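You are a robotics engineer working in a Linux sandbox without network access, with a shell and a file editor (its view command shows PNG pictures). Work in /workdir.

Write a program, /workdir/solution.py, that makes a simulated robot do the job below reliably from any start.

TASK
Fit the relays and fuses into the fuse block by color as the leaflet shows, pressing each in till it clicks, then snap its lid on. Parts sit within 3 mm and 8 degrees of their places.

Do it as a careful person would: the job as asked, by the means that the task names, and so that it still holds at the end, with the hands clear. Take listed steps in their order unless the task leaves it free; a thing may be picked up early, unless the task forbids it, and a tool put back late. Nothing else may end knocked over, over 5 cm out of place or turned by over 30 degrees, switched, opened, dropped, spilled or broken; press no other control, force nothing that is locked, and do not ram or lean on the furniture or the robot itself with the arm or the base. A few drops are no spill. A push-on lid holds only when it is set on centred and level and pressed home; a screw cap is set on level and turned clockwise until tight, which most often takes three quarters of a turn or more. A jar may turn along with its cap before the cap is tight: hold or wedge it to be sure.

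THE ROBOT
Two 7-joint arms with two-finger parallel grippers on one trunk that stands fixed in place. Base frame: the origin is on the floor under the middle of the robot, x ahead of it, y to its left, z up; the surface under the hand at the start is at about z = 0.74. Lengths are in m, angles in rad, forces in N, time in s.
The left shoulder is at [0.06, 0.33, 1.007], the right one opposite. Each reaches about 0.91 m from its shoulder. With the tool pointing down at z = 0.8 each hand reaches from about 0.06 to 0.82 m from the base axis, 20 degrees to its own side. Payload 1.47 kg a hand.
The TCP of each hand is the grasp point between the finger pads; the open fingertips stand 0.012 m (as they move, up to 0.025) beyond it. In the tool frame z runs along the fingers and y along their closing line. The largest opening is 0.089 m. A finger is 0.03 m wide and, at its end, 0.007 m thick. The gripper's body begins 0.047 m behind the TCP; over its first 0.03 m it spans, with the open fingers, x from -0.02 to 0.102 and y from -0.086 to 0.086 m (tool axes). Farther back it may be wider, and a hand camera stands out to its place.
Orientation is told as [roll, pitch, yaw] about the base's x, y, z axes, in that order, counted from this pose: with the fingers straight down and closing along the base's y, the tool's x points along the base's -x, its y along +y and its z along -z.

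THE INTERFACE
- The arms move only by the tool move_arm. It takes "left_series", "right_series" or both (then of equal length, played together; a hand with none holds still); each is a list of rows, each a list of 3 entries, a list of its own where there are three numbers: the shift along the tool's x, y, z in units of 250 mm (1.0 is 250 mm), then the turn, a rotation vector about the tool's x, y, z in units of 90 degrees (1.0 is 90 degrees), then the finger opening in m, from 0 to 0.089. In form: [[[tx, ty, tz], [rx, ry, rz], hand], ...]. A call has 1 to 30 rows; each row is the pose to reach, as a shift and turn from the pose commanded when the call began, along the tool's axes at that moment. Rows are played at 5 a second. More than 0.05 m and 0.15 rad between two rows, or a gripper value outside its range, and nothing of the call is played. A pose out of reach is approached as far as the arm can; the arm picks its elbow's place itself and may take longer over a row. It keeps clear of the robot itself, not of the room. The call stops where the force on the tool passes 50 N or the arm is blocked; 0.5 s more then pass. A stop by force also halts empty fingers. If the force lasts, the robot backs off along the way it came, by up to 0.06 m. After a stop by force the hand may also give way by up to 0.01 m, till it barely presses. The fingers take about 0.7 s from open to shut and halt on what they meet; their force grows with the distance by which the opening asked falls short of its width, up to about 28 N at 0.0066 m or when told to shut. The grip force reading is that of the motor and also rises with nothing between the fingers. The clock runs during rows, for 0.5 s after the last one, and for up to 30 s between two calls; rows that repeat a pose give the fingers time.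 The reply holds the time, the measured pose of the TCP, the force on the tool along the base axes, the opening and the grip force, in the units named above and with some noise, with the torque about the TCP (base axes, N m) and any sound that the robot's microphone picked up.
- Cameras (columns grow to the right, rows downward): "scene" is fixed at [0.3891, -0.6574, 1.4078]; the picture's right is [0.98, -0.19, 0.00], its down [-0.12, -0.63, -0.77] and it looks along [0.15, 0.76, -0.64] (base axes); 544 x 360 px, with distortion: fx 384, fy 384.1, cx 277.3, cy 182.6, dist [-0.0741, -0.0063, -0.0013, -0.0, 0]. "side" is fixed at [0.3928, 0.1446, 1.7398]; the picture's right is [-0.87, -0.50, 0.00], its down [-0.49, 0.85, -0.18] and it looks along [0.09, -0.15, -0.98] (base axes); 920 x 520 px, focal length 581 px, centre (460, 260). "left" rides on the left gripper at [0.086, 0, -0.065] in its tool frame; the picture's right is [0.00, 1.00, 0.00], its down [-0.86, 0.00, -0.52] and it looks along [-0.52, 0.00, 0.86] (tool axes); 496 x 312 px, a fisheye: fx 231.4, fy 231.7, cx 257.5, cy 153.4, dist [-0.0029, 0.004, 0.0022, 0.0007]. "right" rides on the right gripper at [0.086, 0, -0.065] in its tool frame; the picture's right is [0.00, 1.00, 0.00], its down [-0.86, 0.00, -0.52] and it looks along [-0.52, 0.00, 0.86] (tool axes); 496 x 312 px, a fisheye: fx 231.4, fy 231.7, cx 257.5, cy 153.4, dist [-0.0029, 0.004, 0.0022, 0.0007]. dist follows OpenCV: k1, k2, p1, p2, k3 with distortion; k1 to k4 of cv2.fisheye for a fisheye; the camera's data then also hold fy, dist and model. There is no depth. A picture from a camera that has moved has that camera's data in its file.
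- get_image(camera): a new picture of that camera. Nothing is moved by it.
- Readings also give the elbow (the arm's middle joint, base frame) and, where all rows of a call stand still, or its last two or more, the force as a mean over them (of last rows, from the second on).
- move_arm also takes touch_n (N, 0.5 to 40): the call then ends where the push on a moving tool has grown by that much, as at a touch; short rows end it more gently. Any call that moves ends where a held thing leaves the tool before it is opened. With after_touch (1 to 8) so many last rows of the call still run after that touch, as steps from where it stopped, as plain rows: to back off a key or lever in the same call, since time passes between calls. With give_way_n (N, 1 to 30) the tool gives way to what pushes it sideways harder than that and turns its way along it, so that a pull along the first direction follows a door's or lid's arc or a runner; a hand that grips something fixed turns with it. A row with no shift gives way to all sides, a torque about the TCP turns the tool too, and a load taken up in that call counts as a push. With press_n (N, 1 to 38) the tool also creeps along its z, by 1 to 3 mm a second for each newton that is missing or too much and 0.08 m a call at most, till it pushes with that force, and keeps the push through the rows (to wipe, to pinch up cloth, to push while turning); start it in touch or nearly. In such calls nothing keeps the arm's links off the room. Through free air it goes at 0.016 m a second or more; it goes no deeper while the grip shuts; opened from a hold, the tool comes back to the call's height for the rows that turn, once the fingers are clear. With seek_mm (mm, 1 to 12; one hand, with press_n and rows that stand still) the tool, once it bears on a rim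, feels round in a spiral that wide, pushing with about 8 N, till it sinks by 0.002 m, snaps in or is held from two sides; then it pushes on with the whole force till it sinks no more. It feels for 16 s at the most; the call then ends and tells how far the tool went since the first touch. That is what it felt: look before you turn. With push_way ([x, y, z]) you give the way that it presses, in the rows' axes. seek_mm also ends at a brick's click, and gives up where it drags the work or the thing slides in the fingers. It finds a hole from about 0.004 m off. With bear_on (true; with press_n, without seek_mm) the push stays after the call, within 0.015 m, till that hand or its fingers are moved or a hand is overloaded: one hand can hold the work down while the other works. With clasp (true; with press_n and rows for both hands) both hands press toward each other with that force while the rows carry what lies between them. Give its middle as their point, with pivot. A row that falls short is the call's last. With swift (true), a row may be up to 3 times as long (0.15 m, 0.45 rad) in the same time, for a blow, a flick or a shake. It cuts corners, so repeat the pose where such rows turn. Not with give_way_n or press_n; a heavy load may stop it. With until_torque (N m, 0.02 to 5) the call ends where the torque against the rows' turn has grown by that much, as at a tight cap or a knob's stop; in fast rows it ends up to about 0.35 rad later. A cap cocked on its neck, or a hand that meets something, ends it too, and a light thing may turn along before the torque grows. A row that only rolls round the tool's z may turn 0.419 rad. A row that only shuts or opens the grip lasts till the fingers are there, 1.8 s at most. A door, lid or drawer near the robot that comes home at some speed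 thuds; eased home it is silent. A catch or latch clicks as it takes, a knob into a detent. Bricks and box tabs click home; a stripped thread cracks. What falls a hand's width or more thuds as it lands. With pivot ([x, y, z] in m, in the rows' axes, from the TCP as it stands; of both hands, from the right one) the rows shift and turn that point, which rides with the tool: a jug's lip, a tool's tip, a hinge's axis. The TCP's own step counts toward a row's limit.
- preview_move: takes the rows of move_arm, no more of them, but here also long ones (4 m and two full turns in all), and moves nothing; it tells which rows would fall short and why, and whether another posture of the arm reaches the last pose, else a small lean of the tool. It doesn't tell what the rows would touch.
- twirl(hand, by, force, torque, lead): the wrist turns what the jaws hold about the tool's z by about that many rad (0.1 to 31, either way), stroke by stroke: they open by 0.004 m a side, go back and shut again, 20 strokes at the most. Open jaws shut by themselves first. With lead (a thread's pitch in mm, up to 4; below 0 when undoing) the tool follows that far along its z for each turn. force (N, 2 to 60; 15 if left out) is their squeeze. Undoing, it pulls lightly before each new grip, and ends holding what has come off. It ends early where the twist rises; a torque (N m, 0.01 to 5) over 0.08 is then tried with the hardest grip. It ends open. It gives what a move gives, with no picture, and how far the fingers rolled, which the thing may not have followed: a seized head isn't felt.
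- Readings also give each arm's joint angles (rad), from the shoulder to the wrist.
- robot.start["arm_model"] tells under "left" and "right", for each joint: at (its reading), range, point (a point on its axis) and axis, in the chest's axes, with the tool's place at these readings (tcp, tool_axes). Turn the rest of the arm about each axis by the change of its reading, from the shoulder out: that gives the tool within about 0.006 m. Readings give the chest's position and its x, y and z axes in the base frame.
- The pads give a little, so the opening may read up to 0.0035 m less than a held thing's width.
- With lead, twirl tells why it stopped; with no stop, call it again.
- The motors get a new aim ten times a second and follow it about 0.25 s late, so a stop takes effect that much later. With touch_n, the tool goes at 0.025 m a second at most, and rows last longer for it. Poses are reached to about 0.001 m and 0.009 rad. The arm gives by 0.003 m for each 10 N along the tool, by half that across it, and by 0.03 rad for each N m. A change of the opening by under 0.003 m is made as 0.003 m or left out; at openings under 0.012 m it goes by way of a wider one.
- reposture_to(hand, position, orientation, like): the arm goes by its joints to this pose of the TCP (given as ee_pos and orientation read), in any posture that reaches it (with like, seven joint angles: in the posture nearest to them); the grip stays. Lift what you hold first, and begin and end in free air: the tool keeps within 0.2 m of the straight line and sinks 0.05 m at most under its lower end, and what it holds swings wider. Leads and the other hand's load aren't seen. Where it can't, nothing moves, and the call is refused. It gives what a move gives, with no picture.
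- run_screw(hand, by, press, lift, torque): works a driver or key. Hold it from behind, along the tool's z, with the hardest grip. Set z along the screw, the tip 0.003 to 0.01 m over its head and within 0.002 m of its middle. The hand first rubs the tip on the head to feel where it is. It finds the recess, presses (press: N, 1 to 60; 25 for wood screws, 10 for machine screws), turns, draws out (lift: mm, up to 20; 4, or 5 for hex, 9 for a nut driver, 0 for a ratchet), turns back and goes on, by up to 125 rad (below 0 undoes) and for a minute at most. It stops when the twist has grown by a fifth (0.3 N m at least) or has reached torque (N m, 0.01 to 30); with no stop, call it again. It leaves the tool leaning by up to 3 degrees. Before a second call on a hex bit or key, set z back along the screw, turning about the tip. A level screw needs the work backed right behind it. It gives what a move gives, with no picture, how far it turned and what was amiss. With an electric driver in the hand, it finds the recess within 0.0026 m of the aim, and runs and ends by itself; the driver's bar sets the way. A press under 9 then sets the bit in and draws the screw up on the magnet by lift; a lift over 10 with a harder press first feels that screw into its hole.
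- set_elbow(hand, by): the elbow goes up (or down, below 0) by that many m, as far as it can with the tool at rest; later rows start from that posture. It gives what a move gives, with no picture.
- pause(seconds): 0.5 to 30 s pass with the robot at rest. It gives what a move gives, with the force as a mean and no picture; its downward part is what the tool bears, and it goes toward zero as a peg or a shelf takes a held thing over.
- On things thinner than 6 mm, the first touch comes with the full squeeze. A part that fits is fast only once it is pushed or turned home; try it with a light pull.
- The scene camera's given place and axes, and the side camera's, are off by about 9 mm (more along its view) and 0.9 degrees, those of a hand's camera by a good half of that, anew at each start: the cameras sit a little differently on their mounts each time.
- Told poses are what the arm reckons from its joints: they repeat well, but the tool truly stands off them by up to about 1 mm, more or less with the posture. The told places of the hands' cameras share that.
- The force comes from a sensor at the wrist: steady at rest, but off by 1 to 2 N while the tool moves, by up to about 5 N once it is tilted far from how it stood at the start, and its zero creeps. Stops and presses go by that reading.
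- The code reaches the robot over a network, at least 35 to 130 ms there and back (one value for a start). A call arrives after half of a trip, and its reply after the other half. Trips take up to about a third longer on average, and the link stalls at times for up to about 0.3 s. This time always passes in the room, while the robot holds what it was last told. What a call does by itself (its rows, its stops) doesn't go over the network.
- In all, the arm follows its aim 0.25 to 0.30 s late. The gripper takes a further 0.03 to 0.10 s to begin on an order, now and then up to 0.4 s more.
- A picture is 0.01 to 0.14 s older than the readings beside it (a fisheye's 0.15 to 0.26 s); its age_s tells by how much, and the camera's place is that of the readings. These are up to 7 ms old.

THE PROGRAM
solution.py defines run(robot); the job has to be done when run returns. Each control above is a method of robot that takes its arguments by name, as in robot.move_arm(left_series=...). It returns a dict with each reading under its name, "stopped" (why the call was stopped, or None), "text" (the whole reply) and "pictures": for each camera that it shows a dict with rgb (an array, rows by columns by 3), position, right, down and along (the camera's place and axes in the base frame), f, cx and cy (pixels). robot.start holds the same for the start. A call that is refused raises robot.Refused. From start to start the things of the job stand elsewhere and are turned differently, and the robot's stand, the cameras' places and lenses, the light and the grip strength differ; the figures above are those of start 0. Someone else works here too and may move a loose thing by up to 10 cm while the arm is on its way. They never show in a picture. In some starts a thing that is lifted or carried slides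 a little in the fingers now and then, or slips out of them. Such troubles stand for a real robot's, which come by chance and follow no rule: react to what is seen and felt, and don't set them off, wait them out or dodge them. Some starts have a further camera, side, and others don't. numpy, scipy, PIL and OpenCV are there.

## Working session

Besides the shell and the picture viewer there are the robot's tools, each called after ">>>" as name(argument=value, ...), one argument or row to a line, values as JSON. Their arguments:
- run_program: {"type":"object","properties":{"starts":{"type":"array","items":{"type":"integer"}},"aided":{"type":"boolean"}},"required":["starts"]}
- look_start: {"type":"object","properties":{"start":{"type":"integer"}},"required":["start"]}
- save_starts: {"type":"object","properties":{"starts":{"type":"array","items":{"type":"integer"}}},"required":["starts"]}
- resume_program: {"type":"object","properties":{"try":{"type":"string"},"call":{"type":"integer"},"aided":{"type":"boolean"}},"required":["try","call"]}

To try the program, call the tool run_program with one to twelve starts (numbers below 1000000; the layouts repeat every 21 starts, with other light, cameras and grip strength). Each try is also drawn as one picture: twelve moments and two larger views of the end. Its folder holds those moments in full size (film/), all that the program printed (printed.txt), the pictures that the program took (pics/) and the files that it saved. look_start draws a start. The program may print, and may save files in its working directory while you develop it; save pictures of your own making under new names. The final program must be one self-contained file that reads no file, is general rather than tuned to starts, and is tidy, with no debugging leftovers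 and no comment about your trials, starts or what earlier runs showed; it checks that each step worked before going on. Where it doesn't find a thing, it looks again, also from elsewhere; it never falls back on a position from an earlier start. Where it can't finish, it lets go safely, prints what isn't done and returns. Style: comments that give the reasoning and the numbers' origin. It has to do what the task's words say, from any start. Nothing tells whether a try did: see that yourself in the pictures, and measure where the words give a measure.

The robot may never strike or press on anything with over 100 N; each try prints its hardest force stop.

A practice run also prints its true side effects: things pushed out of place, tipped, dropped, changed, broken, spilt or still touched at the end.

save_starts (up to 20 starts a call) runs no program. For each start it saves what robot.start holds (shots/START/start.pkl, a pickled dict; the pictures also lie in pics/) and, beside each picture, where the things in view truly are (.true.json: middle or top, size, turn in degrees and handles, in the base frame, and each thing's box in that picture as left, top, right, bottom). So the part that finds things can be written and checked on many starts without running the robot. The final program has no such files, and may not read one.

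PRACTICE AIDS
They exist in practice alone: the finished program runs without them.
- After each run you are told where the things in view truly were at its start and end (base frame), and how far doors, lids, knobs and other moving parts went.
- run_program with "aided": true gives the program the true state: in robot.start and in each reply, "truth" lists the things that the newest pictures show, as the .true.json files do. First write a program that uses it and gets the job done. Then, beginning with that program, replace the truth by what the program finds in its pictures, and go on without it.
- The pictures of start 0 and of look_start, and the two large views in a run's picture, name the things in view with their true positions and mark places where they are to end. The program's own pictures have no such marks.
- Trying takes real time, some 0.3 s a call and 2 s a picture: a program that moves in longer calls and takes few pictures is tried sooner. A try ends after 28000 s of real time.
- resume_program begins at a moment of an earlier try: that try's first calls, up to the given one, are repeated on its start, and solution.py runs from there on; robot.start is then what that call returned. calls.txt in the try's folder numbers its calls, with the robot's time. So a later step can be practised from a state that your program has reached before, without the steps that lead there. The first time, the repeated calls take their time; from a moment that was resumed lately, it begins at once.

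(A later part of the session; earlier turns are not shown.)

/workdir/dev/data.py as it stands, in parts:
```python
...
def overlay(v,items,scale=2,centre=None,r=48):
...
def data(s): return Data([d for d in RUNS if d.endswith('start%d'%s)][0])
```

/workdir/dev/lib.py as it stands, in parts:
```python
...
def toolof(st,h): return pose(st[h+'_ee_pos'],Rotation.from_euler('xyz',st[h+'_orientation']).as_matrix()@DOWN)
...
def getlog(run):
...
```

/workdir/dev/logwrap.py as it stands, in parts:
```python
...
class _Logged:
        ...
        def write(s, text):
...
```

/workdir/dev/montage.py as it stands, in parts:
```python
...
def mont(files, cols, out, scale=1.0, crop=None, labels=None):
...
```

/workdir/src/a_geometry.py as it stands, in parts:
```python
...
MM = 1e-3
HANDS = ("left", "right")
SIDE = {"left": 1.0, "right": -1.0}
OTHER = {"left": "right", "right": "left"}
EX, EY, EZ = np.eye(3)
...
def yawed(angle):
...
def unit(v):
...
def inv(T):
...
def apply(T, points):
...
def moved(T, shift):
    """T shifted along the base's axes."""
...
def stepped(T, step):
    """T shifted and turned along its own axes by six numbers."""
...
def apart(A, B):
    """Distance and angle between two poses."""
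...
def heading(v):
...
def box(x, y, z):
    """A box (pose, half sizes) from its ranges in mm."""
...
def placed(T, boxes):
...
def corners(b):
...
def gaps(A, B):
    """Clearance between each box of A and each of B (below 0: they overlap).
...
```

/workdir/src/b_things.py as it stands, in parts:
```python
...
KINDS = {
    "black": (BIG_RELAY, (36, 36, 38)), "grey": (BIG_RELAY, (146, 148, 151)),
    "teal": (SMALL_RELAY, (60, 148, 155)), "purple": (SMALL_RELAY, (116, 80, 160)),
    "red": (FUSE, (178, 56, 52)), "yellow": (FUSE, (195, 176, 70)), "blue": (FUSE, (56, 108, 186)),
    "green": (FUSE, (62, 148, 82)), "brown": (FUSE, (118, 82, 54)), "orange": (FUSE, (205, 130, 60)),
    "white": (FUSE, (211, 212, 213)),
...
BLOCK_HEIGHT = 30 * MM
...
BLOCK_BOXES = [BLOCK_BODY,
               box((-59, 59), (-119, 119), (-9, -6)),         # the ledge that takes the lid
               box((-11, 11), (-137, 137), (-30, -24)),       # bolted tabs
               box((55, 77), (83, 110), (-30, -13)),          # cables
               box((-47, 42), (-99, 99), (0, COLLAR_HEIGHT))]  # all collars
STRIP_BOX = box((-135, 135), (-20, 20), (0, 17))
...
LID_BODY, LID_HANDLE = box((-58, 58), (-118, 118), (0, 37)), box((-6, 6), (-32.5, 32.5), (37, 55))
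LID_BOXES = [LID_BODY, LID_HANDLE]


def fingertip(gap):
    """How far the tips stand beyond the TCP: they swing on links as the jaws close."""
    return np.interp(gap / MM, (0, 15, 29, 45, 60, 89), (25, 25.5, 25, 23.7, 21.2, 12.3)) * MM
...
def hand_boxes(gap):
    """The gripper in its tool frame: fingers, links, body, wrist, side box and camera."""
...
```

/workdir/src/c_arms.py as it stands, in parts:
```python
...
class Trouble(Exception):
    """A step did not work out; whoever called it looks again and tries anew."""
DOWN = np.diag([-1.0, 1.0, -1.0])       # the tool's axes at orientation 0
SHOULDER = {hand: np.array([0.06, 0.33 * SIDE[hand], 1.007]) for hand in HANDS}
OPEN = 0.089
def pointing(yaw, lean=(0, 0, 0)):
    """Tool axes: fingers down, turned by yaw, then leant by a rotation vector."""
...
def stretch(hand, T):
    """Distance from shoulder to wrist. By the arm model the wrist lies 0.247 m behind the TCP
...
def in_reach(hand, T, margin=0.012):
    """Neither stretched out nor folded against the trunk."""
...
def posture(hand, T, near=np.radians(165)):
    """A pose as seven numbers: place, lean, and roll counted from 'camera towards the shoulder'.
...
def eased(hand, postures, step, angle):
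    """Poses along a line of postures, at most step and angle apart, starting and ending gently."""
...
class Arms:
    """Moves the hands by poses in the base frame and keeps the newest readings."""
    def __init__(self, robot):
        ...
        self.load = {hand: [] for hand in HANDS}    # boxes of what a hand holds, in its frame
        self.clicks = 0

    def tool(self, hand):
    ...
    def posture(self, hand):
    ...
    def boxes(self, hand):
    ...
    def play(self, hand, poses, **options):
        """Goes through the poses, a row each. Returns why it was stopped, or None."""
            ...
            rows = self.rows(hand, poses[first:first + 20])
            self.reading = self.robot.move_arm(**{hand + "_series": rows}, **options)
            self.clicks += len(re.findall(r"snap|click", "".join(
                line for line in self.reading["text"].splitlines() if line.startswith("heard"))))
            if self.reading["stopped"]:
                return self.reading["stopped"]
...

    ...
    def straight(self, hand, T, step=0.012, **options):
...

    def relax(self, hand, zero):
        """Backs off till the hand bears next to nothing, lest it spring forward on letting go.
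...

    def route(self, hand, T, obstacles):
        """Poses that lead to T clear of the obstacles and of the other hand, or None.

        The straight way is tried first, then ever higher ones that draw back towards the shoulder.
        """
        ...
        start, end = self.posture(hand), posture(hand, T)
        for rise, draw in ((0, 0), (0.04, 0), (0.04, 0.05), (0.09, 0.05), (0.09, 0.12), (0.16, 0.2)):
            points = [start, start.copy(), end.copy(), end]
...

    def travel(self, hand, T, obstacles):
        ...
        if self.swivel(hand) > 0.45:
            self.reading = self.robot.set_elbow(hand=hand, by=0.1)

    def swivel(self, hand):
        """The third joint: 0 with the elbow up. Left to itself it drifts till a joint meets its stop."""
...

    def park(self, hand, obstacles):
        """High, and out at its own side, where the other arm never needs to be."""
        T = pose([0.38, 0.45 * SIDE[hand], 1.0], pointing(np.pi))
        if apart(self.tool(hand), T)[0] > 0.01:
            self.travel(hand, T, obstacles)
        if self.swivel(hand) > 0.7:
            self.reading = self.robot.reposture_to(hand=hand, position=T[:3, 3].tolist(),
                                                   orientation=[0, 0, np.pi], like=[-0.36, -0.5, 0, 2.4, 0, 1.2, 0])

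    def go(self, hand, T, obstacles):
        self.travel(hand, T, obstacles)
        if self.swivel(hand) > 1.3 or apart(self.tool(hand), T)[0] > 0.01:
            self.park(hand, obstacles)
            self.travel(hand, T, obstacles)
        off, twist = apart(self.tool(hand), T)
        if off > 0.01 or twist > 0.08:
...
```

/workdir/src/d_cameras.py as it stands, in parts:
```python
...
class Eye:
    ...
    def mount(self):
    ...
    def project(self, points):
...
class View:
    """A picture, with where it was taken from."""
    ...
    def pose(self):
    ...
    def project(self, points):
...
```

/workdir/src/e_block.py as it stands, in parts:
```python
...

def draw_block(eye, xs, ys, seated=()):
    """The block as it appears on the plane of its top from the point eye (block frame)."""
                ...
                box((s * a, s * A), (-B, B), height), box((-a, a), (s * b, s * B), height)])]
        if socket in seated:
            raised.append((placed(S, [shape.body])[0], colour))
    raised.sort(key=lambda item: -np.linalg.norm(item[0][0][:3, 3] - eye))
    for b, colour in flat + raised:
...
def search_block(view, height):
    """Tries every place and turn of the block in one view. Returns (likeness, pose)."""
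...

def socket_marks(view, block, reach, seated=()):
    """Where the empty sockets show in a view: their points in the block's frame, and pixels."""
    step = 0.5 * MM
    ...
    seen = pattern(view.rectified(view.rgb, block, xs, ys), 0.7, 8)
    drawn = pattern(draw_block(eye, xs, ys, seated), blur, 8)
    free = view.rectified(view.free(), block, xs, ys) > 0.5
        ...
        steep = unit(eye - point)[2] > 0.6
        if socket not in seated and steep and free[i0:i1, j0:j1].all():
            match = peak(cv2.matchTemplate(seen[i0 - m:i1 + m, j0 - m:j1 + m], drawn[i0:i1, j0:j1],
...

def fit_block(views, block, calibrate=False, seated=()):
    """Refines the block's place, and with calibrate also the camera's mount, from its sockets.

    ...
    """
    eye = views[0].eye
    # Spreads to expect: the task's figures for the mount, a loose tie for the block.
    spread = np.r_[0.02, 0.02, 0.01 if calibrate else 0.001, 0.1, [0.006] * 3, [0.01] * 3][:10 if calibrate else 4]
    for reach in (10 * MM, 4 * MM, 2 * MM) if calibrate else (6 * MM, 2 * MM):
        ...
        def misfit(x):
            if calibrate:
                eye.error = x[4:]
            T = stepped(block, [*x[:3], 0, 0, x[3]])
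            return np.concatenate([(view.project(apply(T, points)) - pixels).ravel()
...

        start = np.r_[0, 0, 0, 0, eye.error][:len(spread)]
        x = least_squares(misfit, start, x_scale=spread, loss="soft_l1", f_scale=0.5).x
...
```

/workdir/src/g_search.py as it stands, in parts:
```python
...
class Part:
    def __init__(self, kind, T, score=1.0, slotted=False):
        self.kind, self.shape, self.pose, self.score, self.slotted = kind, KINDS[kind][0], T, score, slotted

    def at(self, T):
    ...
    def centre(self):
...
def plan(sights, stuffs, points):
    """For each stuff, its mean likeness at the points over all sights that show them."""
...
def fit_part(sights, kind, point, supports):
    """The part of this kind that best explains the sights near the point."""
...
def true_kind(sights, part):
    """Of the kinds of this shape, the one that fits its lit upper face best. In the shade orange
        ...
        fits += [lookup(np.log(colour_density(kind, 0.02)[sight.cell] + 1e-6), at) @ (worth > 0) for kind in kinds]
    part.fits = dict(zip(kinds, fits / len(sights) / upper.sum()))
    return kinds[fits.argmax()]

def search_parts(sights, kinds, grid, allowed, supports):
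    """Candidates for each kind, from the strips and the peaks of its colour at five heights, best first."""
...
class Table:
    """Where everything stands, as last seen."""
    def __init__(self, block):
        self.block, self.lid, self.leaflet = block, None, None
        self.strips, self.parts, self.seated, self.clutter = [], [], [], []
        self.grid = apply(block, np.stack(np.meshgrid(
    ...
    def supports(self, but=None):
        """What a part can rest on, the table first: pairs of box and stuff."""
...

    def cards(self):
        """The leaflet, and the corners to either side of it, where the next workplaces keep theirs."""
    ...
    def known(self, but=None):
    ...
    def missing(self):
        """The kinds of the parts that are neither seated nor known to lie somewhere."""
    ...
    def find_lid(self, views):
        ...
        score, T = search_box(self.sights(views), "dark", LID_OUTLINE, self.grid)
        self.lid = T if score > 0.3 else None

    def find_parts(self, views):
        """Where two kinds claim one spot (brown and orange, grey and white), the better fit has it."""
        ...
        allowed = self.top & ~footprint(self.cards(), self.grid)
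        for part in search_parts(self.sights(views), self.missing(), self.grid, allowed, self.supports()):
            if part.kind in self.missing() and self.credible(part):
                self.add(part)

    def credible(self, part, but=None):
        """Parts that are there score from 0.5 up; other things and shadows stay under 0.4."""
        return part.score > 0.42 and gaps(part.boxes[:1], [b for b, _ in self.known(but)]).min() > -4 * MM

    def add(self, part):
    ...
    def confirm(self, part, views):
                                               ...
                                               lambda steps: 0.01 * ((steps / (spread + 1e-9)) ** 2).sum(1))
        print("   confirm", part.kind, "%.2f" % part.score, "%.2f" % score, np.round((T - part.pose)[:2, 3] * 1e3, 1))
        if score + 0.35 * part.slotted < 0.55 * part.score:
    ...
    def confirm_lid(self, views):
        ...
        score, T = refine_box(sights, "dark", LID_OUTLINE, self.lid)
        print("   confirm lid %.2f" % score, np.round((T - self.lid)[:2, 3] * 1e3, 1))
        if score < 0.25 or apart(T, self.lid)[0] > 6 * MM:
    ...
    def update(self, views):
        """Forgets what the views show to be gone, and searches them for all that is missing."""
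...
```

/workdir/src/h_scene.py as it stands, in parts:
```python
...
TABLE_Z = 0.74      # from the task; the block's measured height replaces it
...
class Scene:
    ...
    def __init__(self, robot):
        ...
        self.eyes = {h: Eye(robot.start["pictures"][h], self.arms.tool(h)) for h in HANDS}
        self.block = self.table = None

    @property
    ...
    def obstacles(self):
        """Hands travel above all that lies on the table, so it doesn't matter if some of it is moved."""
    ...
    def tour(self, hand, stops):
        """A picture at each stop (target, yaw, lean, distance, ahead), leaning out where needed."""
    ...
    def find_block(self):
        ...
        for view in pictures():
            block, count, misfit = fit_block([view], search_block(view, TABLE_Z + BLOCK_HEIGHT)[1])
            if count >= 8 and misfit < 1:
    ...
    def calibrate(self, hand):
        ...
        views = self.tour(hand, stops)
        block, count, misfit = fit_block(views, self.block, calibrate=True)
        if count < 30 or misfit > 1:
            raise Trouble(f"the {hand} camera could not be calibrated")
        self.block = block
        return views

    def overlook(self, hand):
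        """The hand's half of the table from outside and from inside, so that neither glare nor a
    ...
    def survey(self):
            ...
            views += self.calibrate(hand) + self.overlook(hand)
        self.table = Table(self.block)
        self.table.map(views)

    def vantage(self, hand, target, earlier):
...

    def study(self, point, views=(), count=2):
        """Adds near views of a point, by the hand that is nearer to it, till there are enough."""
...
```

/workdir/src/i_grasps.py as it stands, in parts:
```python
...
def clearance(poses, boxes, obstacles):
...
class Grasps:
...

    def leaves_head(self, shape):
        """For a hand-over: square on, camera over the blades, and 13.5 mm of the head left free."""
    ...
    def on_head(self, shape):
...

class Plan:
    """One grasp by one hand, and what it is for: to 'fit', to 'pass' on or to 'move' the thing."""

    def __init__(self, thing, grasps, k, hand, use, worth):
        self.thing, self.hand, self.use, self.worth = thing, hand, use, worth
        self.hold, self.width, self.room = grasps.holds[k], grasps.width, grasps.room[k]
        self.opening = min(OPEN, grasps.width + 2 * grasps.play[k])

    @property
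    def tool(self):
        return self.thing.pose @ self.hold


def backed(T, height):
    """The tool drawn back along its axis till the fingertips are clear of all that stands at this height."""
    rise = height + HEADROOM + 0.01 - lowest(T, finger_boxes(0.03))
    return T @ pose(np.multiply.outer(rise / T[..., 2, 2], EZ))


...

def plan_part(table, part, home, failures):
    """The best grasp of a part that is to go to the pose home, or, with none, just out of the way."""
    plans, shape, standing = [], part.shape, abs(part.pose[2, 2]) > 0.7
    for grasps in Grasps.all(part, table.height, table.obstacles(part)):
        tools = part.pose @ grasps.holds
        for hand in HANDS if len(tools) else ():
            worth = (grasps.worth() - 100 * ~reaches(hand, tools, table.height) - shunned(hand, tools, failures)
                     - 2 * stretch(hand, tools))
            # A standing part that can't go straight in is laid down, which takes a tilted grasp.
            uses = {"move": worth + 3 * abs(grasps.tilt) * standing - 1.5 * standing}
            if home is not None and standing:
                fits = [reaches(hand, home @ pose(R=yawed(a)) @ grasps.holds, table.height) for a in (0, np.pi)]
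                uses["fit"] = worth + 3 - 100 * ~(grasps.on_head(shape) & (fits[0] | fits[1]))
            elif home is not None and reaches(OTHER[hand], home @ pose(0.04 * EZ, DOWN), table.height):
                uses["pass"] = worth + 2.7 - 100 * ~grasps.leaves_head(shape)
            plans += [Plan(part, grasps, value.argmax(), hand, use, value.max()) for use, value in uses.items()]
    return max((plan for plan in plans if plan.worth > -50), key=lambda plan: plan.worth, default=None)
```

```bash
cd /workdir; cut -c1-220 runs/019_start0/debug.txt
```

```text
   4 combo (0, 0, 0) 897.8
   5    10 [ -0.9  -1.1 -10.2] [0.3 0.  0.1] [-0.3  0.2  7.1]  [([0.511, 0.086, 0.783], 90.0, 1)]
   6    14 [ -0.8  -0.8 -13.9] [-0.   0.1  1.6] [ 0.   0.1 13.8]  [([0.511, 0.086, 0.779], 92.0, 1)]
   7    18 [ -0.5  -0.9 -18.5] [-0.   1.   2.2] [ 0.2  0.9 17.3] ['heard: snap'] [([0.511, 0.086, 0.775], 92.0, 0)]
  24 both (0, 0, 0) 927.1
  25    10 [ -1.1  -0.9 -12. ] [-0.1 -0.   0. ] [0.4 1.1 5. ]  [([0.511, 0.086, 0.781], 90.0, 1)]
  26    14 [ -0.8  -0.5 -14.5] [-0.2  0.1 -0.2] [-3.3 -2.7 13.4]  [([0.511, 0.086, 0.779], 90.0, 1)]
  27    18 [ -0.6  -0.9 -18.5] [ 0.   0.2 -0. ] [-4.5 -3.4 16.4] ['heard: snap'] [([0.511, 0.086, 0.775], 90.0, 1)]
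  44 combo (0, 3, 0) 957.6
  45    10 [  1.3  -0.9 -11. ] [0.1 2.7 0. ] [ 0.3 -0.6  6.6]  [([0.512, 0.086, 0.783], 90.0, 1)]
  46    14 [  0.8  -0.8 -14.8] [0.1 2.9 2.6] [ 0.5 -1.3 16. ]  [([0.511, 0.086, 0.779], 92.0, 1)]
  47    18 [  0.2  -1.  -18.1] [0.1 2.3 2. ] [ 0.7  0.2 18.6] ['heard: snap'] [([0.511, 0.086, 0.776], 92.0, 0)]
  65 combo (0, -3, 0) 989.2
  66    10 [ -2.9  -0.7 -11. ] [-0.3 -3.2  0.1] [-1.9 -0.3  8.9]  [([0.51, 0.086, 0.783], 90.0, 6)]
  67    14 [ -2.5  -0.6 -15.1] [-0.5 -2.3  1.1] [-1.3 -0.3 14. ]  [([0.51, 0.086, 0.779], 91.0, 4)]
  68    18 [ -1.6  -0.7 -16.7] [-0.1 -1.5  2.4] [ 1.   1.2 17.5]  [([0.511, 0.086, 0.778], 92.0, 4)]
  69    22 [ -1.2  -0.9 -18.6] [0. 0. 2.] [ 1.5  1.  21.6]  [([0.511, 0.086, 0.777], 92.0, 2)]
  70    26 [ -0.9  -1.  -18.5] [0.3 0.5 2.4] [ 1.5  0.9 24.8]  [([0.511, 0.086, 0.777], 92.0, 2)]
  71    30 [ -0.9  -0.9 -18.5] [-0.1  0.6  4.1] [ 0.5 -0.5 30.8]  [([0.511, 0.086, 0.776], 92.0, 2)]
  91 combo (3, 0, 0) 1032.0
  92    10 [ 0.9 -2.6 -5.3] [ 2.9  0.1 -0.1] [-0.2 -1.4  8.4]  [([0.511, 0.086, 0.781], 90.0, 1)]
  93    14 [ 0.9 -1.8 -7.2] [2.3 0.3 1.5] [ 0.5  0.  12.9]  [([0.511, 0.086, 0.779], 91.0, 0)]
  94    18 [  1.   -1.5 -11.6] [1.8 1.1 1.6] [ 3.2  1.5 16.2] ['heard: snap'] [([0.511, 0.086, 0.775], 92.0, 0)]
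 111 combo (0, 0, 3) 1062.2
 112    10 [ 0.7  0.  -2.2] [-0.2 -0.3  2.8] [0.2 0.3 9.4]  [([0.512, 0.087, 0.784], 93.0, 2)]
 113    14 [ 0.8 -0.4 -7.5] [-0.2  0.6  2.4] [ 1.5 -0.1 14.1]  [([0.511, 0.086, 0.779], 92.0, 1)]
 114    18 [  1.3  -0.6 -12.7] [-0.3  1.8  1.7] [ 1.7  0.3 17.8] ['heard: snap'] [([0.511, 0.086, 0.775], 92.0, 0)]
 132 both (0, 0, -3) 1092.1
 133    10 [ 0.9 -0.3 -3.9] [-0.5  0.2 -2.6] [-2.5 -2.4 11.4]  [([0.511, 0.086, 0.784], 88.0, 2)]
 134    14 [ 0.1 -0.8 -8.6] [-0.1  0.2 -2.3] [-3.8 -4.3 15.1]  [([0.511, 0.086, 0.779], 88.0, 2)]
 135    18 [  0.8  -0.8 -10. ] [-0.1  0.2 -2.1] [-2.8 -4.7 17.7]  [([0.511, 0.086, 0.778], 88.0, 2)]
 136    22 [  1.5  -0.7 -14.3] [-0.3  0.1 -2.1] [-4.5 -7.1 22. ] ['heard: snap'] [([0.511, 0.086, 0.775], 88.0, 0)]
 155 both (0, 3, 0) 1126.4
 156    10 [ 3.2 -1.  -9.4] [0.3 2.8 0.2] [-0.4 -1.3  8.8]  [([0.511, 0.086, 0.78], 90.0, 3)]
 157    14 [  3.   -0.6 -10.9] [-0.2  2.8  0.1] [-2.9 -3.3 15. ]  [([0.511, 0.086, 0.779], 90.0, 3)]
 158    18 [  2.8  -0.7 -14.6] [-0.   2.6  0.5] [-5.2 -5.5 18.4] ['heard: snap'] [([0.511, 0.086, 0.775], 91.0, 2)]
 175 give (0, 0, 0) 1156.1
 176    10 [ 1.4 -0.5 -9.7] [-0.2 -0.1  0.3] [-1.3 -1.7  8.8]  [([0.511, 0.086, 0.78], 90.0, 1)]
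 177    14 [  1.2  -0.7 -10.7] [ 0.  -0.2  0.4] [-1.2 -0.8 13.5]  [([0.511, 0.086, 0.779], 91.0, 1)]
 178    18 [  1.1  -0.3 -14.8] [-0.3 -0.2  0.3] [-0.8 -1.3 18.3] ['heard: snap'] [([0.511, 0.086, 0.775], 90.0, 1)]
```

```bash
cd /workdir; ls /tmp/table*.pkl | wc -l; cat dev/montage.py; cat > /tmp/q.py <<'E'
import sys; sys.path.insert(0,'/workdir/dev')
from data import *
ims=[];lab=[]
for s,k in ((1,'green'),(1,'orange'),(18,'yellow'),(6,'teal'),(13,'white'),(14,'white'),(20,'green')):
    D=data(s); t=[t for t in D.things if t['name'].startswith(k)][0]; c=np.array(t['centre'])
    print(s,k,apply(inv(D.block),c[None])[0].round(3),t['tilt'],t['yaw'],t['foot_top_z'])
    V=D.calib+D.survey+[v for h,tt,vs in D.close for v in vs]
    def q(v):
        r=apply(inv(v.pose),c[None])[0]; return np.linalg.norm(r)+(unit(r)[2]<.8)+(not any(x['name']==t['name'] for x in v.truth))
    V.sort(key=q)
    for v in V[:3]: ims.append(overlay(v,[],3,c,42)); lab.append('%d %s'%(s,k))
mont(ims,6,'/workdir/view/a.png',labels=lab,scale=.85)
E
python /tmp/q.py
```

```text
15
import cv2, numpy as np, sys, os
def mont(files, cols, out, scale=1.0, crop=None, labels=None):
    ims=[]
    for i,f in enumerate(files):
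        im=cv2.imread(f) if isinstance(f,str) else f
        if im is None: continue
        if crop: im=im[crop[1]:crop[3],crop[0]:crop[2]]
        im=cv2.resize(im,None,fx=scale,fy=scale,interpolation=cv2.INTER_CUBIC if scale>1 else cv2.INTER_AREA)
        cv2.putText(im,labels[i] if labels else (f[-30:] if isinstance(f,str) else str(i)),(3,14),0,0.45,(0,255,255),1)
        ims.append(im)
    H=max(i.shape[0] for i in ims);W=max(i.shape[1] for i in ims)
    rows=(len(ims)+cols-1)//cols
    o=np.zeros((rows*H,cols*W,3),np.uint8)
    for k,im in enumerate(ims):
        o[(k//cols)*H:(k//cols)*H+im.shape[0],(k%cols)*W:(k%cols)*W+im.shape[1]]=im
    cv2.imwrite(out,o)
1 green [-0.016  0.135 -0.021] 103 151.0 [0.74, 0.756]
1 orange [ 0.073  0.098 -0.025] 90 -62.0 [0.74, 0.749]
18 yellow [ 0.015  0.136 -0.022] 102 27.0 [0.74, 0.756]
6 teal [ 0.079 -0.055 -0.022] 90 -78.0 [0.74, 0.755]
13 white [ 0.098  0.152 -0.027] 90 174.0 [0.74, 0.749]
14 white [ 0.139  0.161 -0.026] 90 139.0 [0.74, 0.749]
20 green [ 0.011  0.162 -0.025] 90 154.0 [0.74, 0.749]
```

View /workdir/view/a.png

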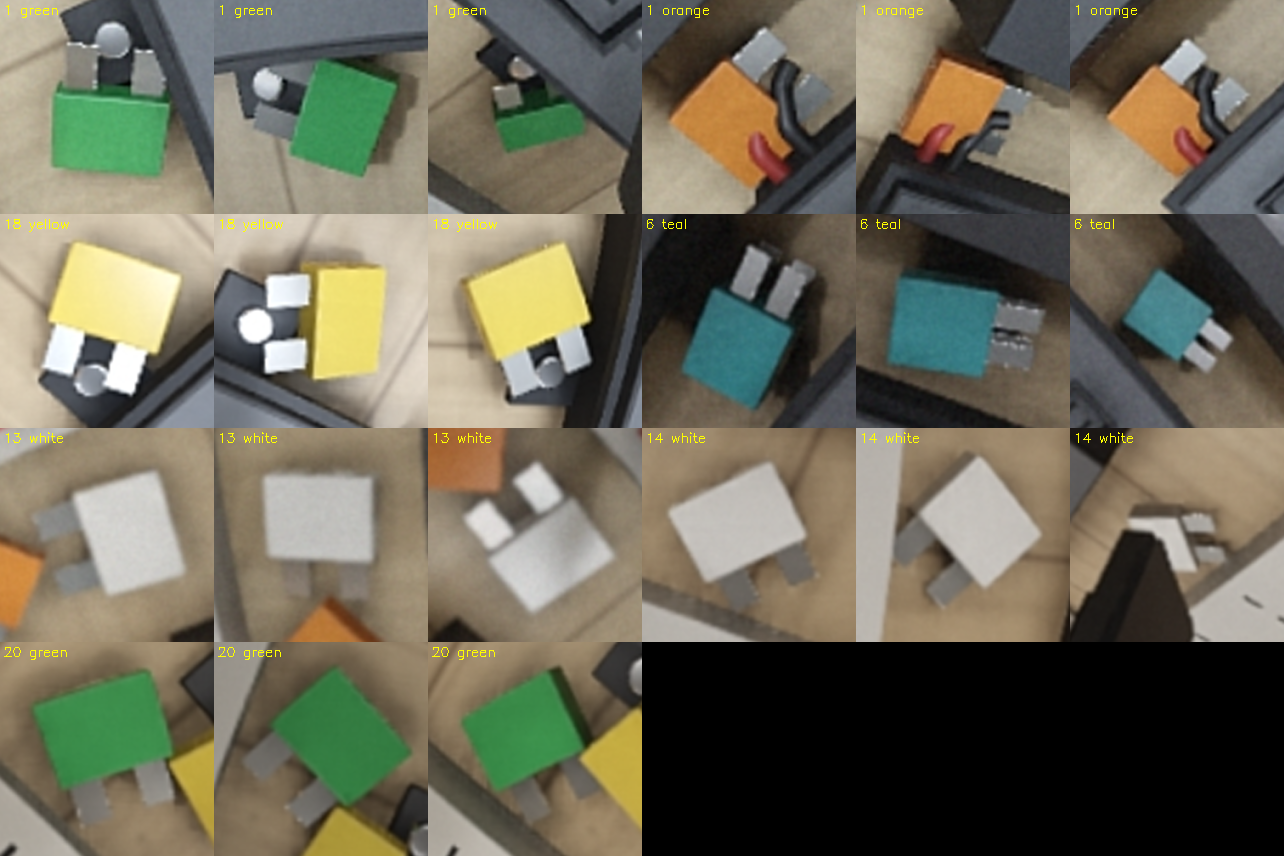

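```bash
cd /workdir; cat > /tmp/q.py <<'E'
import sys; sys.path.insert(0,'/workdir/dev')
from lib import *
for run,hand in(('016_start3','left'),('016_start0','right')):
    L=getlog(run); last=[r for n,k,r in L if isinstance(r,dict) and 't' in r][-1]
    class R: start=last
    A=Arms(R); slab=placed(pose(.74*EZ),[box((0,1500),(-1000,1000),(-50,58))])
    print(A.posture(hand), last[hand+'_joint angles'], stretch(hand,A.tool(hand)), A.tool(hand))
    T=pose([0.38,0.45*SIDE[hand],1.0],pointing(np.pi))
    ob=slab+placed(A.tool(OTHER[hand]),A.boxes(OTHER[hand]))
    start,end=A.posture(hand),posture(hand,T)
    for rise,draw in((0,0),(.04,0),(.09,.05)):
        points=[start,start.copy(),end.copy(),end]
        for q in points[1:3] if rise else ():
            q[:2]+=draw*unit(SHOULDER[hand][:2]-q[:2]); q[2]=max(start[2],end[2])+rise
        path=eased(hand,points,.04,.13); check=np.array([A.tool(hand),*eased(hand,points,.012,.08)])
        room=gaps(placed(check,A.boxes(hand)),ob).min(1)
        print(room[:,0].round(3)[:8],room[:,1:].min(),stretch(hand,path).round(2),path[:,0,3].min())
E
python /tmp/q.py
```

```text
[ 0.2497  0.031   0.8336 -0.7358 -0.735   0.      3.6659] [1.688, 0.525, -0.321, 3.091, 0.44, -1.356, 0.387] 0.13892719321626945 [[ 0.3561 -0.7083  0.6095  0.2497]
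 [-0.3598 -0.7059 -0.6102  0.031 ]
 [ 0.8624 -0.002  -0.5062  0.8336]
 [ 0.      0.      0.      1.    ]]
[0.01  0.012 0.014 0.017 0.02  0.023 0.026 0.029] 0.3834709075674621 [0.13 0.12 0.1  0.08 0.07 0.07 0.08 0.1  0.14 0.17 0.21 0.25 0.29 0.32 0.35 0.36] 0.2530816355635912
[0.01  0.014 0.022 0.034 0.046 0.058 0.07  0.081] 0.36827632926278264 [0.13 0.12 0.11 0.11 0.12 0.14 0.14 0.15 0.15 0.16 0.17 0.19 0.21 0.23 0.26 0.28 0.31 0.34 0.36 0.39 0.37 0.36] 0.2497
[0.01  0.014 0.022 0.034 0.045 0.057 0.068 0.08 ] 0.37211622231867275 [0.13 0.11 0.09 0.09 0.09 0.11 0.14 0.16 0.17 0.18 0.19 0.19 0.2  0.21 0.22 0.24 0.26 0.29 0.31 0.34 0.36 0.39 0.38 0.37 0.36 0.36] 0.22472767766437746
[ 0.291  -0.0636  0.8337  0.5229 -0.9094  0.      3.9108] [0.752, -0.272, 0.337, 2.986, -2.409, 0.663, 2.904] 0.1344671408872103 [[ 0.4307  0.4997  0.7515  0.291 ]
 [ 0.2509 -0.8662  0.4321 -0.0636]
 [ 0.8669  0.0025 -0.4984  0.8337]
 [ 0.      0.      0.      1.    ]]
[0.01  0.011 0.014 0.018 0.022 0.026 0.03  0.033] 0.40268847097877675 [0.13 0.11 0.09 0.08 0.08 0.08 0.1  0.13 0.16 0.2  0.24 0.28 0.32 0.35 0.36] 0.29355036852294564
[0.01  0.014 0.022 0.034 0.046 0.058 0.07  0.082] 0.392888805634182 [0.13 0.12 0.11 0.11 0.13 0.15 0.15 0.16 0.17 0.18 0.19 0.21 0.24 0.27 0.3  0.33 0.36 0.39 0.37 0.36] 0.291
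[0.01  0.014 0.022 0.033 0.045 0.057 0.068 0.08 ] 0.3975423113445475 [0.13 0.11 0.1  0.09 0.1  0.12 0.15 0.17 0.18 0.19 0.2  0.21 0.22 0.23 0.25 0.27 0.31 0.33 0.36 0.39 0.38 0.37 0.36 0.36] 0.26111854564858317
```

```bash
cd /workdir; python - <<'E'
import re
p='src/e_block.py'; s=open(p).read()
i=s.index('def fit_block')
s=s[:i]+'''def fit_block(views, block, reaches, calibrate=False):
    """Refines the block's place, and with calibrate also the cameras' mounts, from its sockets.

    Each round looks for them within the next of the reaches, in mm.
    Returns the pose, the number of sockets seen and their median misfit in pixels.
    """
    eyes = list(dict.fromkeys(view.eye for view in views)) if calibrate else []
    # Spreads to expect: a loose tie for the block, the task's figures for a mount.
    spread = np.r_[0.02, 0.02, 0.01 if calibrate else 0.001, 0.1, ([0.006] * 3 + [0.01] * 3) * len(eyes)]
    for reach in reaches:
        marks = [socket_marks(view, block, reach * MM) for view in views]
        count = sum(len(points) for points, _ in marks)
        if count < 3:
            return block, count, np.inf

        def misfit(x):
            for eye, error in zip(eyes, x[4:].reshape(-1, 6)):
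                eye.error = error.copy()
            T = stepped(block, [*x[:3], 0, 0, x[3]])
            return np.concatenate([(view.project(apply(T, points)) - pixels).ravel()
                                   for view, (points, pixels) in zip(views, marks)] + [0.3 * x / spread])

        start = np.concatenate([np.zeros(4)] + [eye.error for eye in eyes])
        x = least_squares(misfit, start, x_scale=spread, loss="soft_l1", f_scale=0.5).x
        residual = misfit(x)[:2 * count].reshape(-1, 2)
        block = stepped(block, [*x[:3], 0, 0, x[3]])
    return block, count, np.median(np.linalg.norm(residual, axis=1))
'''
s=s.replace('def draw_block(eye, xs, ys, seated=()):','def draw_block(eye, xs, ys):').replace('''        if socket in seated:
            raised.append((placed(S, [shape.body])[0], colour))
''','').replace('def socket_marks(view, block, reach, seated=()):','def socket_marks(view, block, reach):').replace('draw_block(eye, xs, ys, seated)','draw_block(eye, xs, ys)').replace('if socket not in seated and steep and','if steep and').replace('Where the empty sockets show','Where the sockets show')
open(p,'w').write(s)
E
cat > dev/t_calib.py <<'E'
import sys; sys.path.insert(0,'/workdir/dev')
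from data import *
from multiprocessing import Pool
cv2.setNumThreads(1)
def job(d):
    L=getlog(d); st=L[0][2]; eyes={h:Eye(st['pictures'][h],toolof(st,h)) for h in HANDS}; V={h:[] for h in HANDS}; last=st
    for n,k,r in L[1:]:
        if n=='get_image' and len(V[k['camera']])<8: h=k['camera']; V[h].append(View(eyes[h],r['pictures'][h],last[h+'_finger_gap']))
        elif isinstance(r,dict) and 't' in r: last=r
    t0=time.time()
    for h in HANDS:
        v=View(eyes[h],st['pictures'][h],.089); B,c,m=fit_block([v],search_block(v,.77)[1],(6,2))
        if c>=8 and m<1: break
    else: return d+' no block at first'
    out=d.split('/')[-1]
    for h in HANDS:
        B,c,m=fit_block(V[h],B,(13,13,13,6,3,2),True); out+=' | %d %.2f %s'%(c,m,(B[:3,3]*1e3).round(1))
    B,c,m=fit_block(V['left']+V['right'],B,(2,),True); out+=' || %d %.2f %s yaw %.2f t%.0f'%(c,m,(B[:3,3]*1e3).round(1),np.degrees(heading(B[:,0])),time.time()-t0)
    return out
if __name__=='__main__':
    for o in Pool(2).imap(job,sorted(glob.glob('/workdir/runs/01[456]_start*'))): print(o)
E
export OMP_NUM_THREADS=1 OPENBLAS_NUM_THREADS=1; python dev/t_calib.py
```

```text
014_start1 | 83 0.19 [539.9  29.2 770.1] | 92 0.30 [539.8  28.9 769.5] || 176 0.29 [539.8  29.1 769.8] yaw -0.09 t12
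014_start14 | 86 0.26 [590.4  80.6 769.6] | 92 0.26 [589.9  79.9 770.4] || 178 0.51 [590.1  80.3 769.5] yaw 0.05 t12
014_start7 | 88 0.26 [ 590.3 -119.7  769.9] | 90 0.38 [ 591.8 -120.4  770.7] || 157 0.75 [ 591.3 -120.2  769.4] yaw -0.10 t11
015_start13 | 83 0.22 [590.1  30.2 769.6] | 92 0.27 [589.9  30.5 770.7] || 175 0.36 [590.   30.4 770.4] yaw 0.01 t12
015_start16 | 83 0.20 [590.1  80.1 769.5] | 89 0.19 [590.3  80.3 769.5] || 172 0.22 [590.2  80.2 769.6] yaw -0.09 t12
015_start17 | 85 0.24 [540.6 -19.2 769.7] | 92 0.25 [541.  -18.6 771.1] || 177 0.43 [540.9 -18.9 770.5] yaw -0.06 t12
015_start18 | 86 0.24 [539.9  80.5 769.5] | 95 0.20 [540.   80.2 769.8] || 182 0.25 [539.9  80.4 769.6] yaw 0.00 t11
015_start19 | 88 0.23 [589.9  30.3 770.2] | 89 0.23 [590.2  30.1 770.2] || 177 0.30 [590.1  30.2 770. ] yaw -0.02 t11
015_start2 | 83 0.16 [540.6 -20.  769.8] | 93 0.21 [540.  -19.4 770.1] || 176 0.43 [540.3 -19.7 770.3] yaw -0.00 t11
015_start20 | 84 0.16 [540.1 -19.5 769.8] | 92 0.41 [539.5 -20.4 769. ] || 171 0.57 [539.8 -19.9 769.3] yaw 0.03 t11
015_start4 | 88 0.20 [540.3  29.6 769.8] | 94 0.20 [539.8  30.3 769.6] || 182 0.41 [540.   30.  769.7] yaw 0.01 t13
015_start5 | 86 0.24 [539.8 -70.2 770.2] | 92 0.15 [540.  -70.  769.6] || 178 0.25 [539.9 -70.1 769.9] yaw -0.05 t11
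015_start6 | 83 0.17 [539.8 -19.7 769.5] | 92 0.19 [540.1 -19.7 770.1] || 174 0.22 [540.  -19.7 769.9] yaw -0.03 t11
015_start8 | 83 0.31 [ 589.7 -119.5  769.8] | 92 0.19 [ 590.1 -120.2  770.7] || 174 0.45 [ 589.9 -119.9  769.6] yaw -0.03 t13
015_start9 | 85 0.18 [539.9 -20.2 770.1] | 92 0.22 [539.8 -20.9 770.3] || 177 0.40 [539.9 -20.6 770.2] yaw -0.07 t11
016_start0 | 86 0.27 [540.6  30.5 770.6] | 93 0.23 [541.1  30.2 770.2] || 179 0.38 [540.9  30.3 770.3] yaw -0.04 t11
016_start3 | 83 0.18 [540.9 -69.9 769. ] | 93 0.21 [540.8 -69.8 770.1] || 176 0.23 [540.9 -69.8 769.6] yaw 0.03 t11
```

```bash
cd /workdir; python - <<'E'
def edit(p, *pairs):
    s=open(p).read()
    for a,b in pairs:
        assert s.count(a)==1,(p,a,s.count(a))
        s=s.replace(a,b)
    open(p,'w').write(s)
open('/workdir/dev/ed.py','w').write('''def edit(p, *pairs):
    p='/workdir/src/'+p; s=open(p).read()
    for a,b in pairs:
        assert s.count(a)==1,(p,a,s.count(a))
        s=s.replace(a,b)
    open(p,'w').write(s)
def between(p,a,b,new):
    p='/workdir/src/'+p; s=open(p).read(); i=s.index(a); j=s.index(b,i) if b else len(s)
    open(p,'w').write(s[:i]+new+s[j:])
''')
import sys; sys.path.insert(0,'/workdir/dev')
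from ed import *
edit('e_block.py',
("the cameras' mounts","the camera's mount"),
("    eyes = list(dict.fromkeys(view.eye for view in views)) if calibrate else []\n","    eye = views[0].eye\n"),
("the task's figures for a mount.","the task's figures for the mount."),
("([0.006] * 3 + [0.01] * 3) * len(eyes)]","[0.006] * 3, [0.01] * 3][:10 if calibrate else 4]"),
("""            for eye, error in zip(eyes, x[4:].reshape(-1, 6)):
                eye.error = error.copy()
""","""            if calibrate:
                eye.error = x[4:].copy()
"""),
("np.concatenate([np.zeros(4)] + [eye.error for eye in eyes])","np.r_[0, 0, 0, 0, eye.error][:len(spread)]"))

edit('b_things.py',
("""               box((55, 77), (83, 110), (-30, -13)),          # cables
""",""),
("LID_BOXES = [LID_BODY, LID_HANDLE]\n","""LID_BOXES = [LID_BODY, LID_HANDLE]
LID_OVERLAP = 6 * MM    # its rim comes down over the block as far as the ledge
# As a thing to be held, the lid is its handle.
LID = SimpleNamespace(body=LID_HANDLE, hull=LID_HANDLE, boxes=LID_BOXES)
"""))
edit('a_geometry.py',("import re\n","import re\nfrom types import SimpleNamespace\n"))

edit('c_arms.py',
("        self.clicks = 0\n","""        self.sounds = []

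    def call(self, control, **arguments):
        try:
            self.reading = getattr(self.robot, control)(**arguments)
        except self.robot.Refused as refusal:
            raise Trouble(f"{control} was refused: {refusal}") from refusal
        for line in self.reading["text"].splitlines():
            if line.startswith("heard"):
                self.sounds += re.findall(r"snap|click|pop", line)
                debug("   " + line)

    def clicked(self):
        \"\"\"Whether a catch has taken since the sounds were cleared, and has not popped open again.\"\"\"
        return self.sounds[-1:] in (["snap"], ["click"])
"""),
("""            self.reading = self.robot.move_arm(**{hand + "_series": rows}, **options)
            self.clicks += len(re.findall(r"snap|click", "".join(
                line for line in self.reading["text"].splitlines() if line.startswith("heard"))))
""","""            self.call("move_arm", **{hand + "_series": rows}, **options)
"""),
("""    def relax(self""","""    def press(self, hand, force, poses, **options):
        \"\"\"Goes through the poses while pushing straight down, however the tool leans.\"\"\"
        return self.play(hand, poses, press_n=force, push_way=(-self.tool(hand)[2, :3]).tolist(), **options)

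    def relax(self"""),
("then ever higher ones that draw back towards the shoulder.","then ever higher ones that draw in towards the shoulder or out."),
("((0, 0), (0.04, 0), (0.04, 0.05), (0.09, 0.05), (0.09, 0.12), (0.16, 0.2))","((0, 0), (0.04, 0), (0.04, 0.05), (0.09, 0.05), (0.09, -0.08), (0.09, 0.12), (0.16, 0.2))"),
("""self.reading = self.robot.set_elbow(hand=hand, by=0.1)""","""self.call("set_elbow", hand=hand, by=0.1)"""),
)
between('c_arms.py','    def park(self','    def go(self','''    def park(self, hand, obstacles):
        """High, and out at its own side, where the other arm never needs to be."""
        T = pose([0.38, 0.45 * SIDE[hand], 1.0], pointing(np.pi))
        if apart(self.tool(hand), T)[0] > 0.01:
            if self.route(hand, T, obstacles) is None:
                # Going by the joints, the tool may sink by 0.05 m, so it first gains more than that.
                self.straight(hand, moved(self.tool(hand), 0.09 * EZ), touch_n=8.0)
            else:
                self.travel(hand, T, obstacles)
        if self.swivel(hand) > 0.7 or apart(self.tool(hand), T)[0] > 0.01:
            debug("   reposture", hand, self.reading[hand + "_joint angles"])
            self.call("reposture_to", hand=hand, position=T[:3, 3].tolist(), orientation=[0, 0, np.pi],
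                      like=[-0.36, -0.5, 0, 2.4, 0, 1.2, 0])

''')

edit('g_search.py',
("""        self.kind, self.shape, self.pose, self.score, self.slotted = kind, KINDS[kind][0], T, score, slotted
""","""        self.kind, self.pose, self.score, self.slotted = kind, T, score, slotted
        self.shape, self.studied = LID if kind == "lid" else KINDS[kind][0], False
"""),
("""    part.fits = dict(zip(kinds, fits / len(sights) / upper.sum()))
""",""),
("self.strips, self.parts, self.seated, self.clutter = [], [], [], []","self.strips, self.parts, self.seated, self.clutter, self.hunches = [], [], [], [], []"),
("""    def cards(self):""","""    def rests(self):
        \"\"\"The supports, and the collars, on which a dropped part may come to lie.\"\"\"
        return self.supports() + [(b, "dark") for b in placed(self.block, BLOCK_BOXES[3:])]

    def cards(self):"""),
("""        for part in search_parts(self.sights(views), self.missing(), self.grid, allowed, self.supports()):
            if part.kind in self.missing() and self.credible(part):
                self.add(part)
""","""        self.hunches = search_parts(self.sights(views), self.missing(), self.grid, allowed, self.rests())
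        for part in self.hunches:
            if part.kind in self.missing() and self.credible(part):
                self.add(part)
                debug("   found", part.kind, "%.2f" % part.score, part.centre.round(3), part.slotted, part.pose[2, :3].round(2))

    def refit(self, kind, point, views):
        \"\"\"Adds a part of this kind if the views show one about the point, and returns it.\"\"\"
        sights = self.sights(views)
        part = fit_part(sights, kind, point, self.rests()) if sights else None
        debug("   refit", kind, part and ("%.2f" % part.score, ((part.centre - point) * 1e3).round(1), part.pose[2, :3].round(2), true_kind(sights, part)))
        if part is None or not self.credible(part) or true_kind(sights, part) != kind:
            return None
        self.add(part)
        return part
"""),
("""    def credible(self, part, but=None):""","""    def credible(self, part):"""),
("[b for b, _ in self.known(but)]).min() > -4 * MM","[b for b, _ in self.known()]).min() > -4 * MM"),
("""        print("   confirm", part.kind,""","""        debug("   confirm", part.kind,"""),
("""        print("   confirm lid""","""        debug("   confirm lid"""),
("""        self.lid = T if score > 0.3 else None
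""","""        self.lid = T if score > 0.3 else None
        debug("   lid %.2f" % score, T[:3, 3].round(3))
"""),
)

edit('h_scene.py',
("        self.block = self.table = None\n","        self.block, self.table, self.blocks = None, None, {}\n"),
("search_block(view, TABLE_Z + BLOCK_HEIGHT)[1])","search_block(view, TABLE_Z + BLOCK_HEIGHT)[1], (6, 2))"),
("""        its error across the tool, leaning ones its error along it.\"\"\"""","""        its error across the tool, leaning ones its error along it. Each arm keeps the block's place
        as it finds it, which takes up the millimetre by which the arm itself is off.\"\"\""""),
("""        block, count, misfit = fit_block(views, self.block, calibrate=True)
        if count < 30 or misfit > 1:
            raise Trouble(f"the {hand} camera could not be calibrated")
        self.block = block
""","""        # 13 mm is just under half the pitch of the fuses, so that no socket passes for the next one.
        block, count, misfit = fit_block(views, self.block, (13, 13, 13, 6, 3, 2), calibrate=True)
        debug("calibrate", hand, len(views), count, "%.2f" % misfit, (block[:3, 3] * 1e3).round(1))
        if count < 50 or misfit > 0.8:
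            raise Trouble(f"the {hand} camera could not be calibrated")
        self.block = self.blocks[hand] = block
"""),
("""        self.table = Table(self.block)
""","""        self.block = moved(self.block, (self.blocks["left"] - self.blocks["right"])[:3, 3] / 2)
        self.table = Table(self.block)
"""),
)
between('h_scene.py','    def study(self',None,'''    def nearer(self, point):
        """The hand that is nearer to a point, with the other one put out of its way."""
        hand = min(HANDS, key=lambda h: np.linalg.norm(SHOULDER[h] - point))
        self.park(OTHER[hand])
        return hand

    def study(self, point):
        """Two near views of a point, from different sides."""
        hand, views = self.nearer(point), []
        for _ in range(2):
            views += self.vantage(hand, point, views)
        return views

    def search(self, done, point=None):
        """Looks for what has gone astray: round the point, over the whole table, and at last from
        near by at whatever bears some likeness to a missing part."""
        table = self.table
        if point is not None:
            target = np.r_[point[:2], self.height]
            stops = [(target, yaw, np.zeros(3), 0.24, 0.35) for yaw in (1.6, 3.1, 4.6)]
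            table.update(self.tour(self.nearer(point), stops))
            if done():
                return
        views = []
        for hand in HANDS:
            self.park(OTHER[hand])
            views += self.overlook(hand)
        table.update(views)
        for hunch in [part for part in table.hunches if part.kind in table.missing()][:8]:
            if not done() and hunch.kind in table.missing():
                table.refit(hunch.kind, hunch.centre, self.study(hunch.centre))
''')

between('i_grasps.py','def plan_part',None,'''def plan_part(table, part, home, failures):
    """The best grasp of a part that is to go to the pose home, or, with none, just out of the way."""
    plans, shape, standing = [], part.shape, abs(part.pose[2, 2]) > 0.7
    for grasps in Grasps.all(part, table.height, table.obstacles(part)):
        tools = part.pose @ grasps.holds
        for hand in HANDS if len(tools) else ():
            worth = (grasps.worth() - 100 * ~reaches(hand, tools, table.height) - shunned(hand, tools, failures)
                     - 2 * stretch(hand, tools))
            # A standing part that can't go straight in is laid down, which takes a tilted grasp.
            uses = {"move": worth + 3 * abs(grasps.tilt) * standing - 1.5 * standing}
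            if home is not None and standing:
                fits = [reaches(hand, home @ pose(R=yawed(a)) @ grasps.holds, table.height) for a in (0, np.pi)]
                uses["fit"] = worth + 3 - 100 * ~(grasps.on_head(shape) & (fits[0] | fits[1]))
            elif home is not None and reaches(OTHER[hand], home @ pose(0.04 * EZ, DOWN), table.height):
                uses["pass"] = worth + 2.7 - 100 * ~grasps.leaves_head(shape)
            plans += [grasps.best(part, hand, use, value) for use, value in uses.items()]
    return best_of(plans)


def plan_drag(table, part, failures):
    """For a part that the fingers can't get round: they press on its top, shut, and slide it clear."""
    obstacles, (B, half) = table.obstacles(part), part.boxes[0]
    shifts = np.array([length * yawed(angle)[:, 0] for length in (0.02, 0.035, 0.05)
                       for angle in np.radians(np.arange(0, 360, 15))])
    steps = np.linspace(0, 1, 8)[:, None, None] * shifts
    room = gaps(placed(pose(steps), part.boxes), obstacles).min(2)
    # On its way the part may come no nearer to anything that it all but touches.
    free = (room >= np.minimum(room[0], 2 * MM) - 0.3 * MM).all((0, 2))
    free &= gaps(placed(pose(shifts), part.boxes), [table.board]).max((1, 2)) < 8 * MM
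    gain = np.minimum(room[-1].min(1), 0.016) - room[0].min() - 0.1 * np.linalg.norm(shifts, axis=1)
    k = np.abs(B[2, :3]).argmax()
    top = B[:3, 3] + np.sign(B[2, k]) * half[k] * B[:3, k]
    plans = []
    for n, hand in itertools.product([n for n in np.argsort(-gain) if free[n] and gain[n] > 0][:8], HANDS):
        out = unit(np.cross(top - SHOULDER[hand], EZ))
        for lean in (0, 0.2, 0.35):
            tools = pose(top, [pointing(yaw, lean * out) for yaw in np.radians(np.arange(0, 360, 15))])
            tools = tools @ pose(-fingertip(0) * EZ)
            path = np.array([moved(tools, step) for step in steps[::2, n]] + [moved(tools, shifts[n])])
            clear = clearance(path.reshape(-1, 4, 4), hand_boxes(0), obstacles).reshape(len(path), -1).min(0)
            worth = (np.minimum(clear / MM, 4) / 4 + gain[n] / 0.01 - 2 * lean - 1 - 100 * (clear < 1 * MM)
                     - 100 * ~reaches(hand, path, table.height).all(0) - shunned(hand, tools, failures)
                     - 0.1 * np.abs(posture(hand, tools)[:, 6] - np.pi))
            plans.append(Plan(part, inv(part.pose) @ tools[worth.argmax()], hand, "drag", worth.max(),
                              room=clear[worth.argmax()], shift=shifts[n]))
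    return best_of(plans)


def lid_home(block, lid):
    """The lid's pose on the block, the way round that it lies."""
    return block @ pose(-LID_OVERLAP * EZ, yawed(np.pi * (block[:3, 0] @ lid[:3, 0] < 0)))


def plan_lid(table, failures):
    """The best grasp over the middle of the lid's handle, by a hand that also reaches the block with it."""
    lid, plans = Part("lid", table.lid), []
    for grasps in Grasps.all(lid, corners(lid.boxes[0])[:, 2].max() + 1 * MM, table.obstacles("lid") + lid.boxes[:1]):
        tools, homes = lid.pose @ grasps.holds, lid_home(table.block, lid.pose) @ grasps.holds
        off_centre = np.linalg.norm((grasps.holds @ pose(0.018 * EZ))[:, :2, 3], axis=1)
        for hand in HANDS if len(tools) else ():
            reached = np.all([in_reach(hand, moved(T, rise * EZ), 0.008) for T in (tools, homes)
                              for rise in (0, 0.08)], 0) & reaches(hand, tools, table.height)
            worth = (grasps.worth() - 100 * ~reached - shunned(hand, tools, failures) - 200 * off_centre
                     - 2 * stretch(hand, tools) - 0.1 * np.abs(posture(hand, tools)[:, 6] - np.pi))
            plans.append(grasps.best(lid, hand, "fit", worth))
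    return best_of(plans)
''')
between('i_grasps.py','class Plan:','def backed','''class Plan:
    """One hold by one hand, and what it is for: to 'fit', 'pass' on, 'move' or 'drag' the thing."""

    def __init__(self, thing, hold, hand, use, worth, room, opening=0.0, shift=None):
        self.thing, self.hold, self.hand, self.use, self.worth = thing, hold, hand, use, worth
        self.room, self.opening, self.shift = room, opening, shift

    @property
    def tool(self):
        return self.thing.pose @ self.hold


def best_of(plans):
    """Whatever rules a plan out takes 100 off its worth."""
    return max((plan for plan in plans if plan and plan.worth > -50), key=lambda plan: plan.worth, default=None)


''')
edit('i_grasps.py',
("""    def leaves_head(""","""    def best(self, thing, hand, use, worth):
        k = worth.argmax()
        return Plan(thing, self.holds[k], hand, use, worth[k], self.room[k], min(OPEN, self.width + 2 * self.play[k]))

    def leaves_head("""))
E
```

```text
(no output)
```

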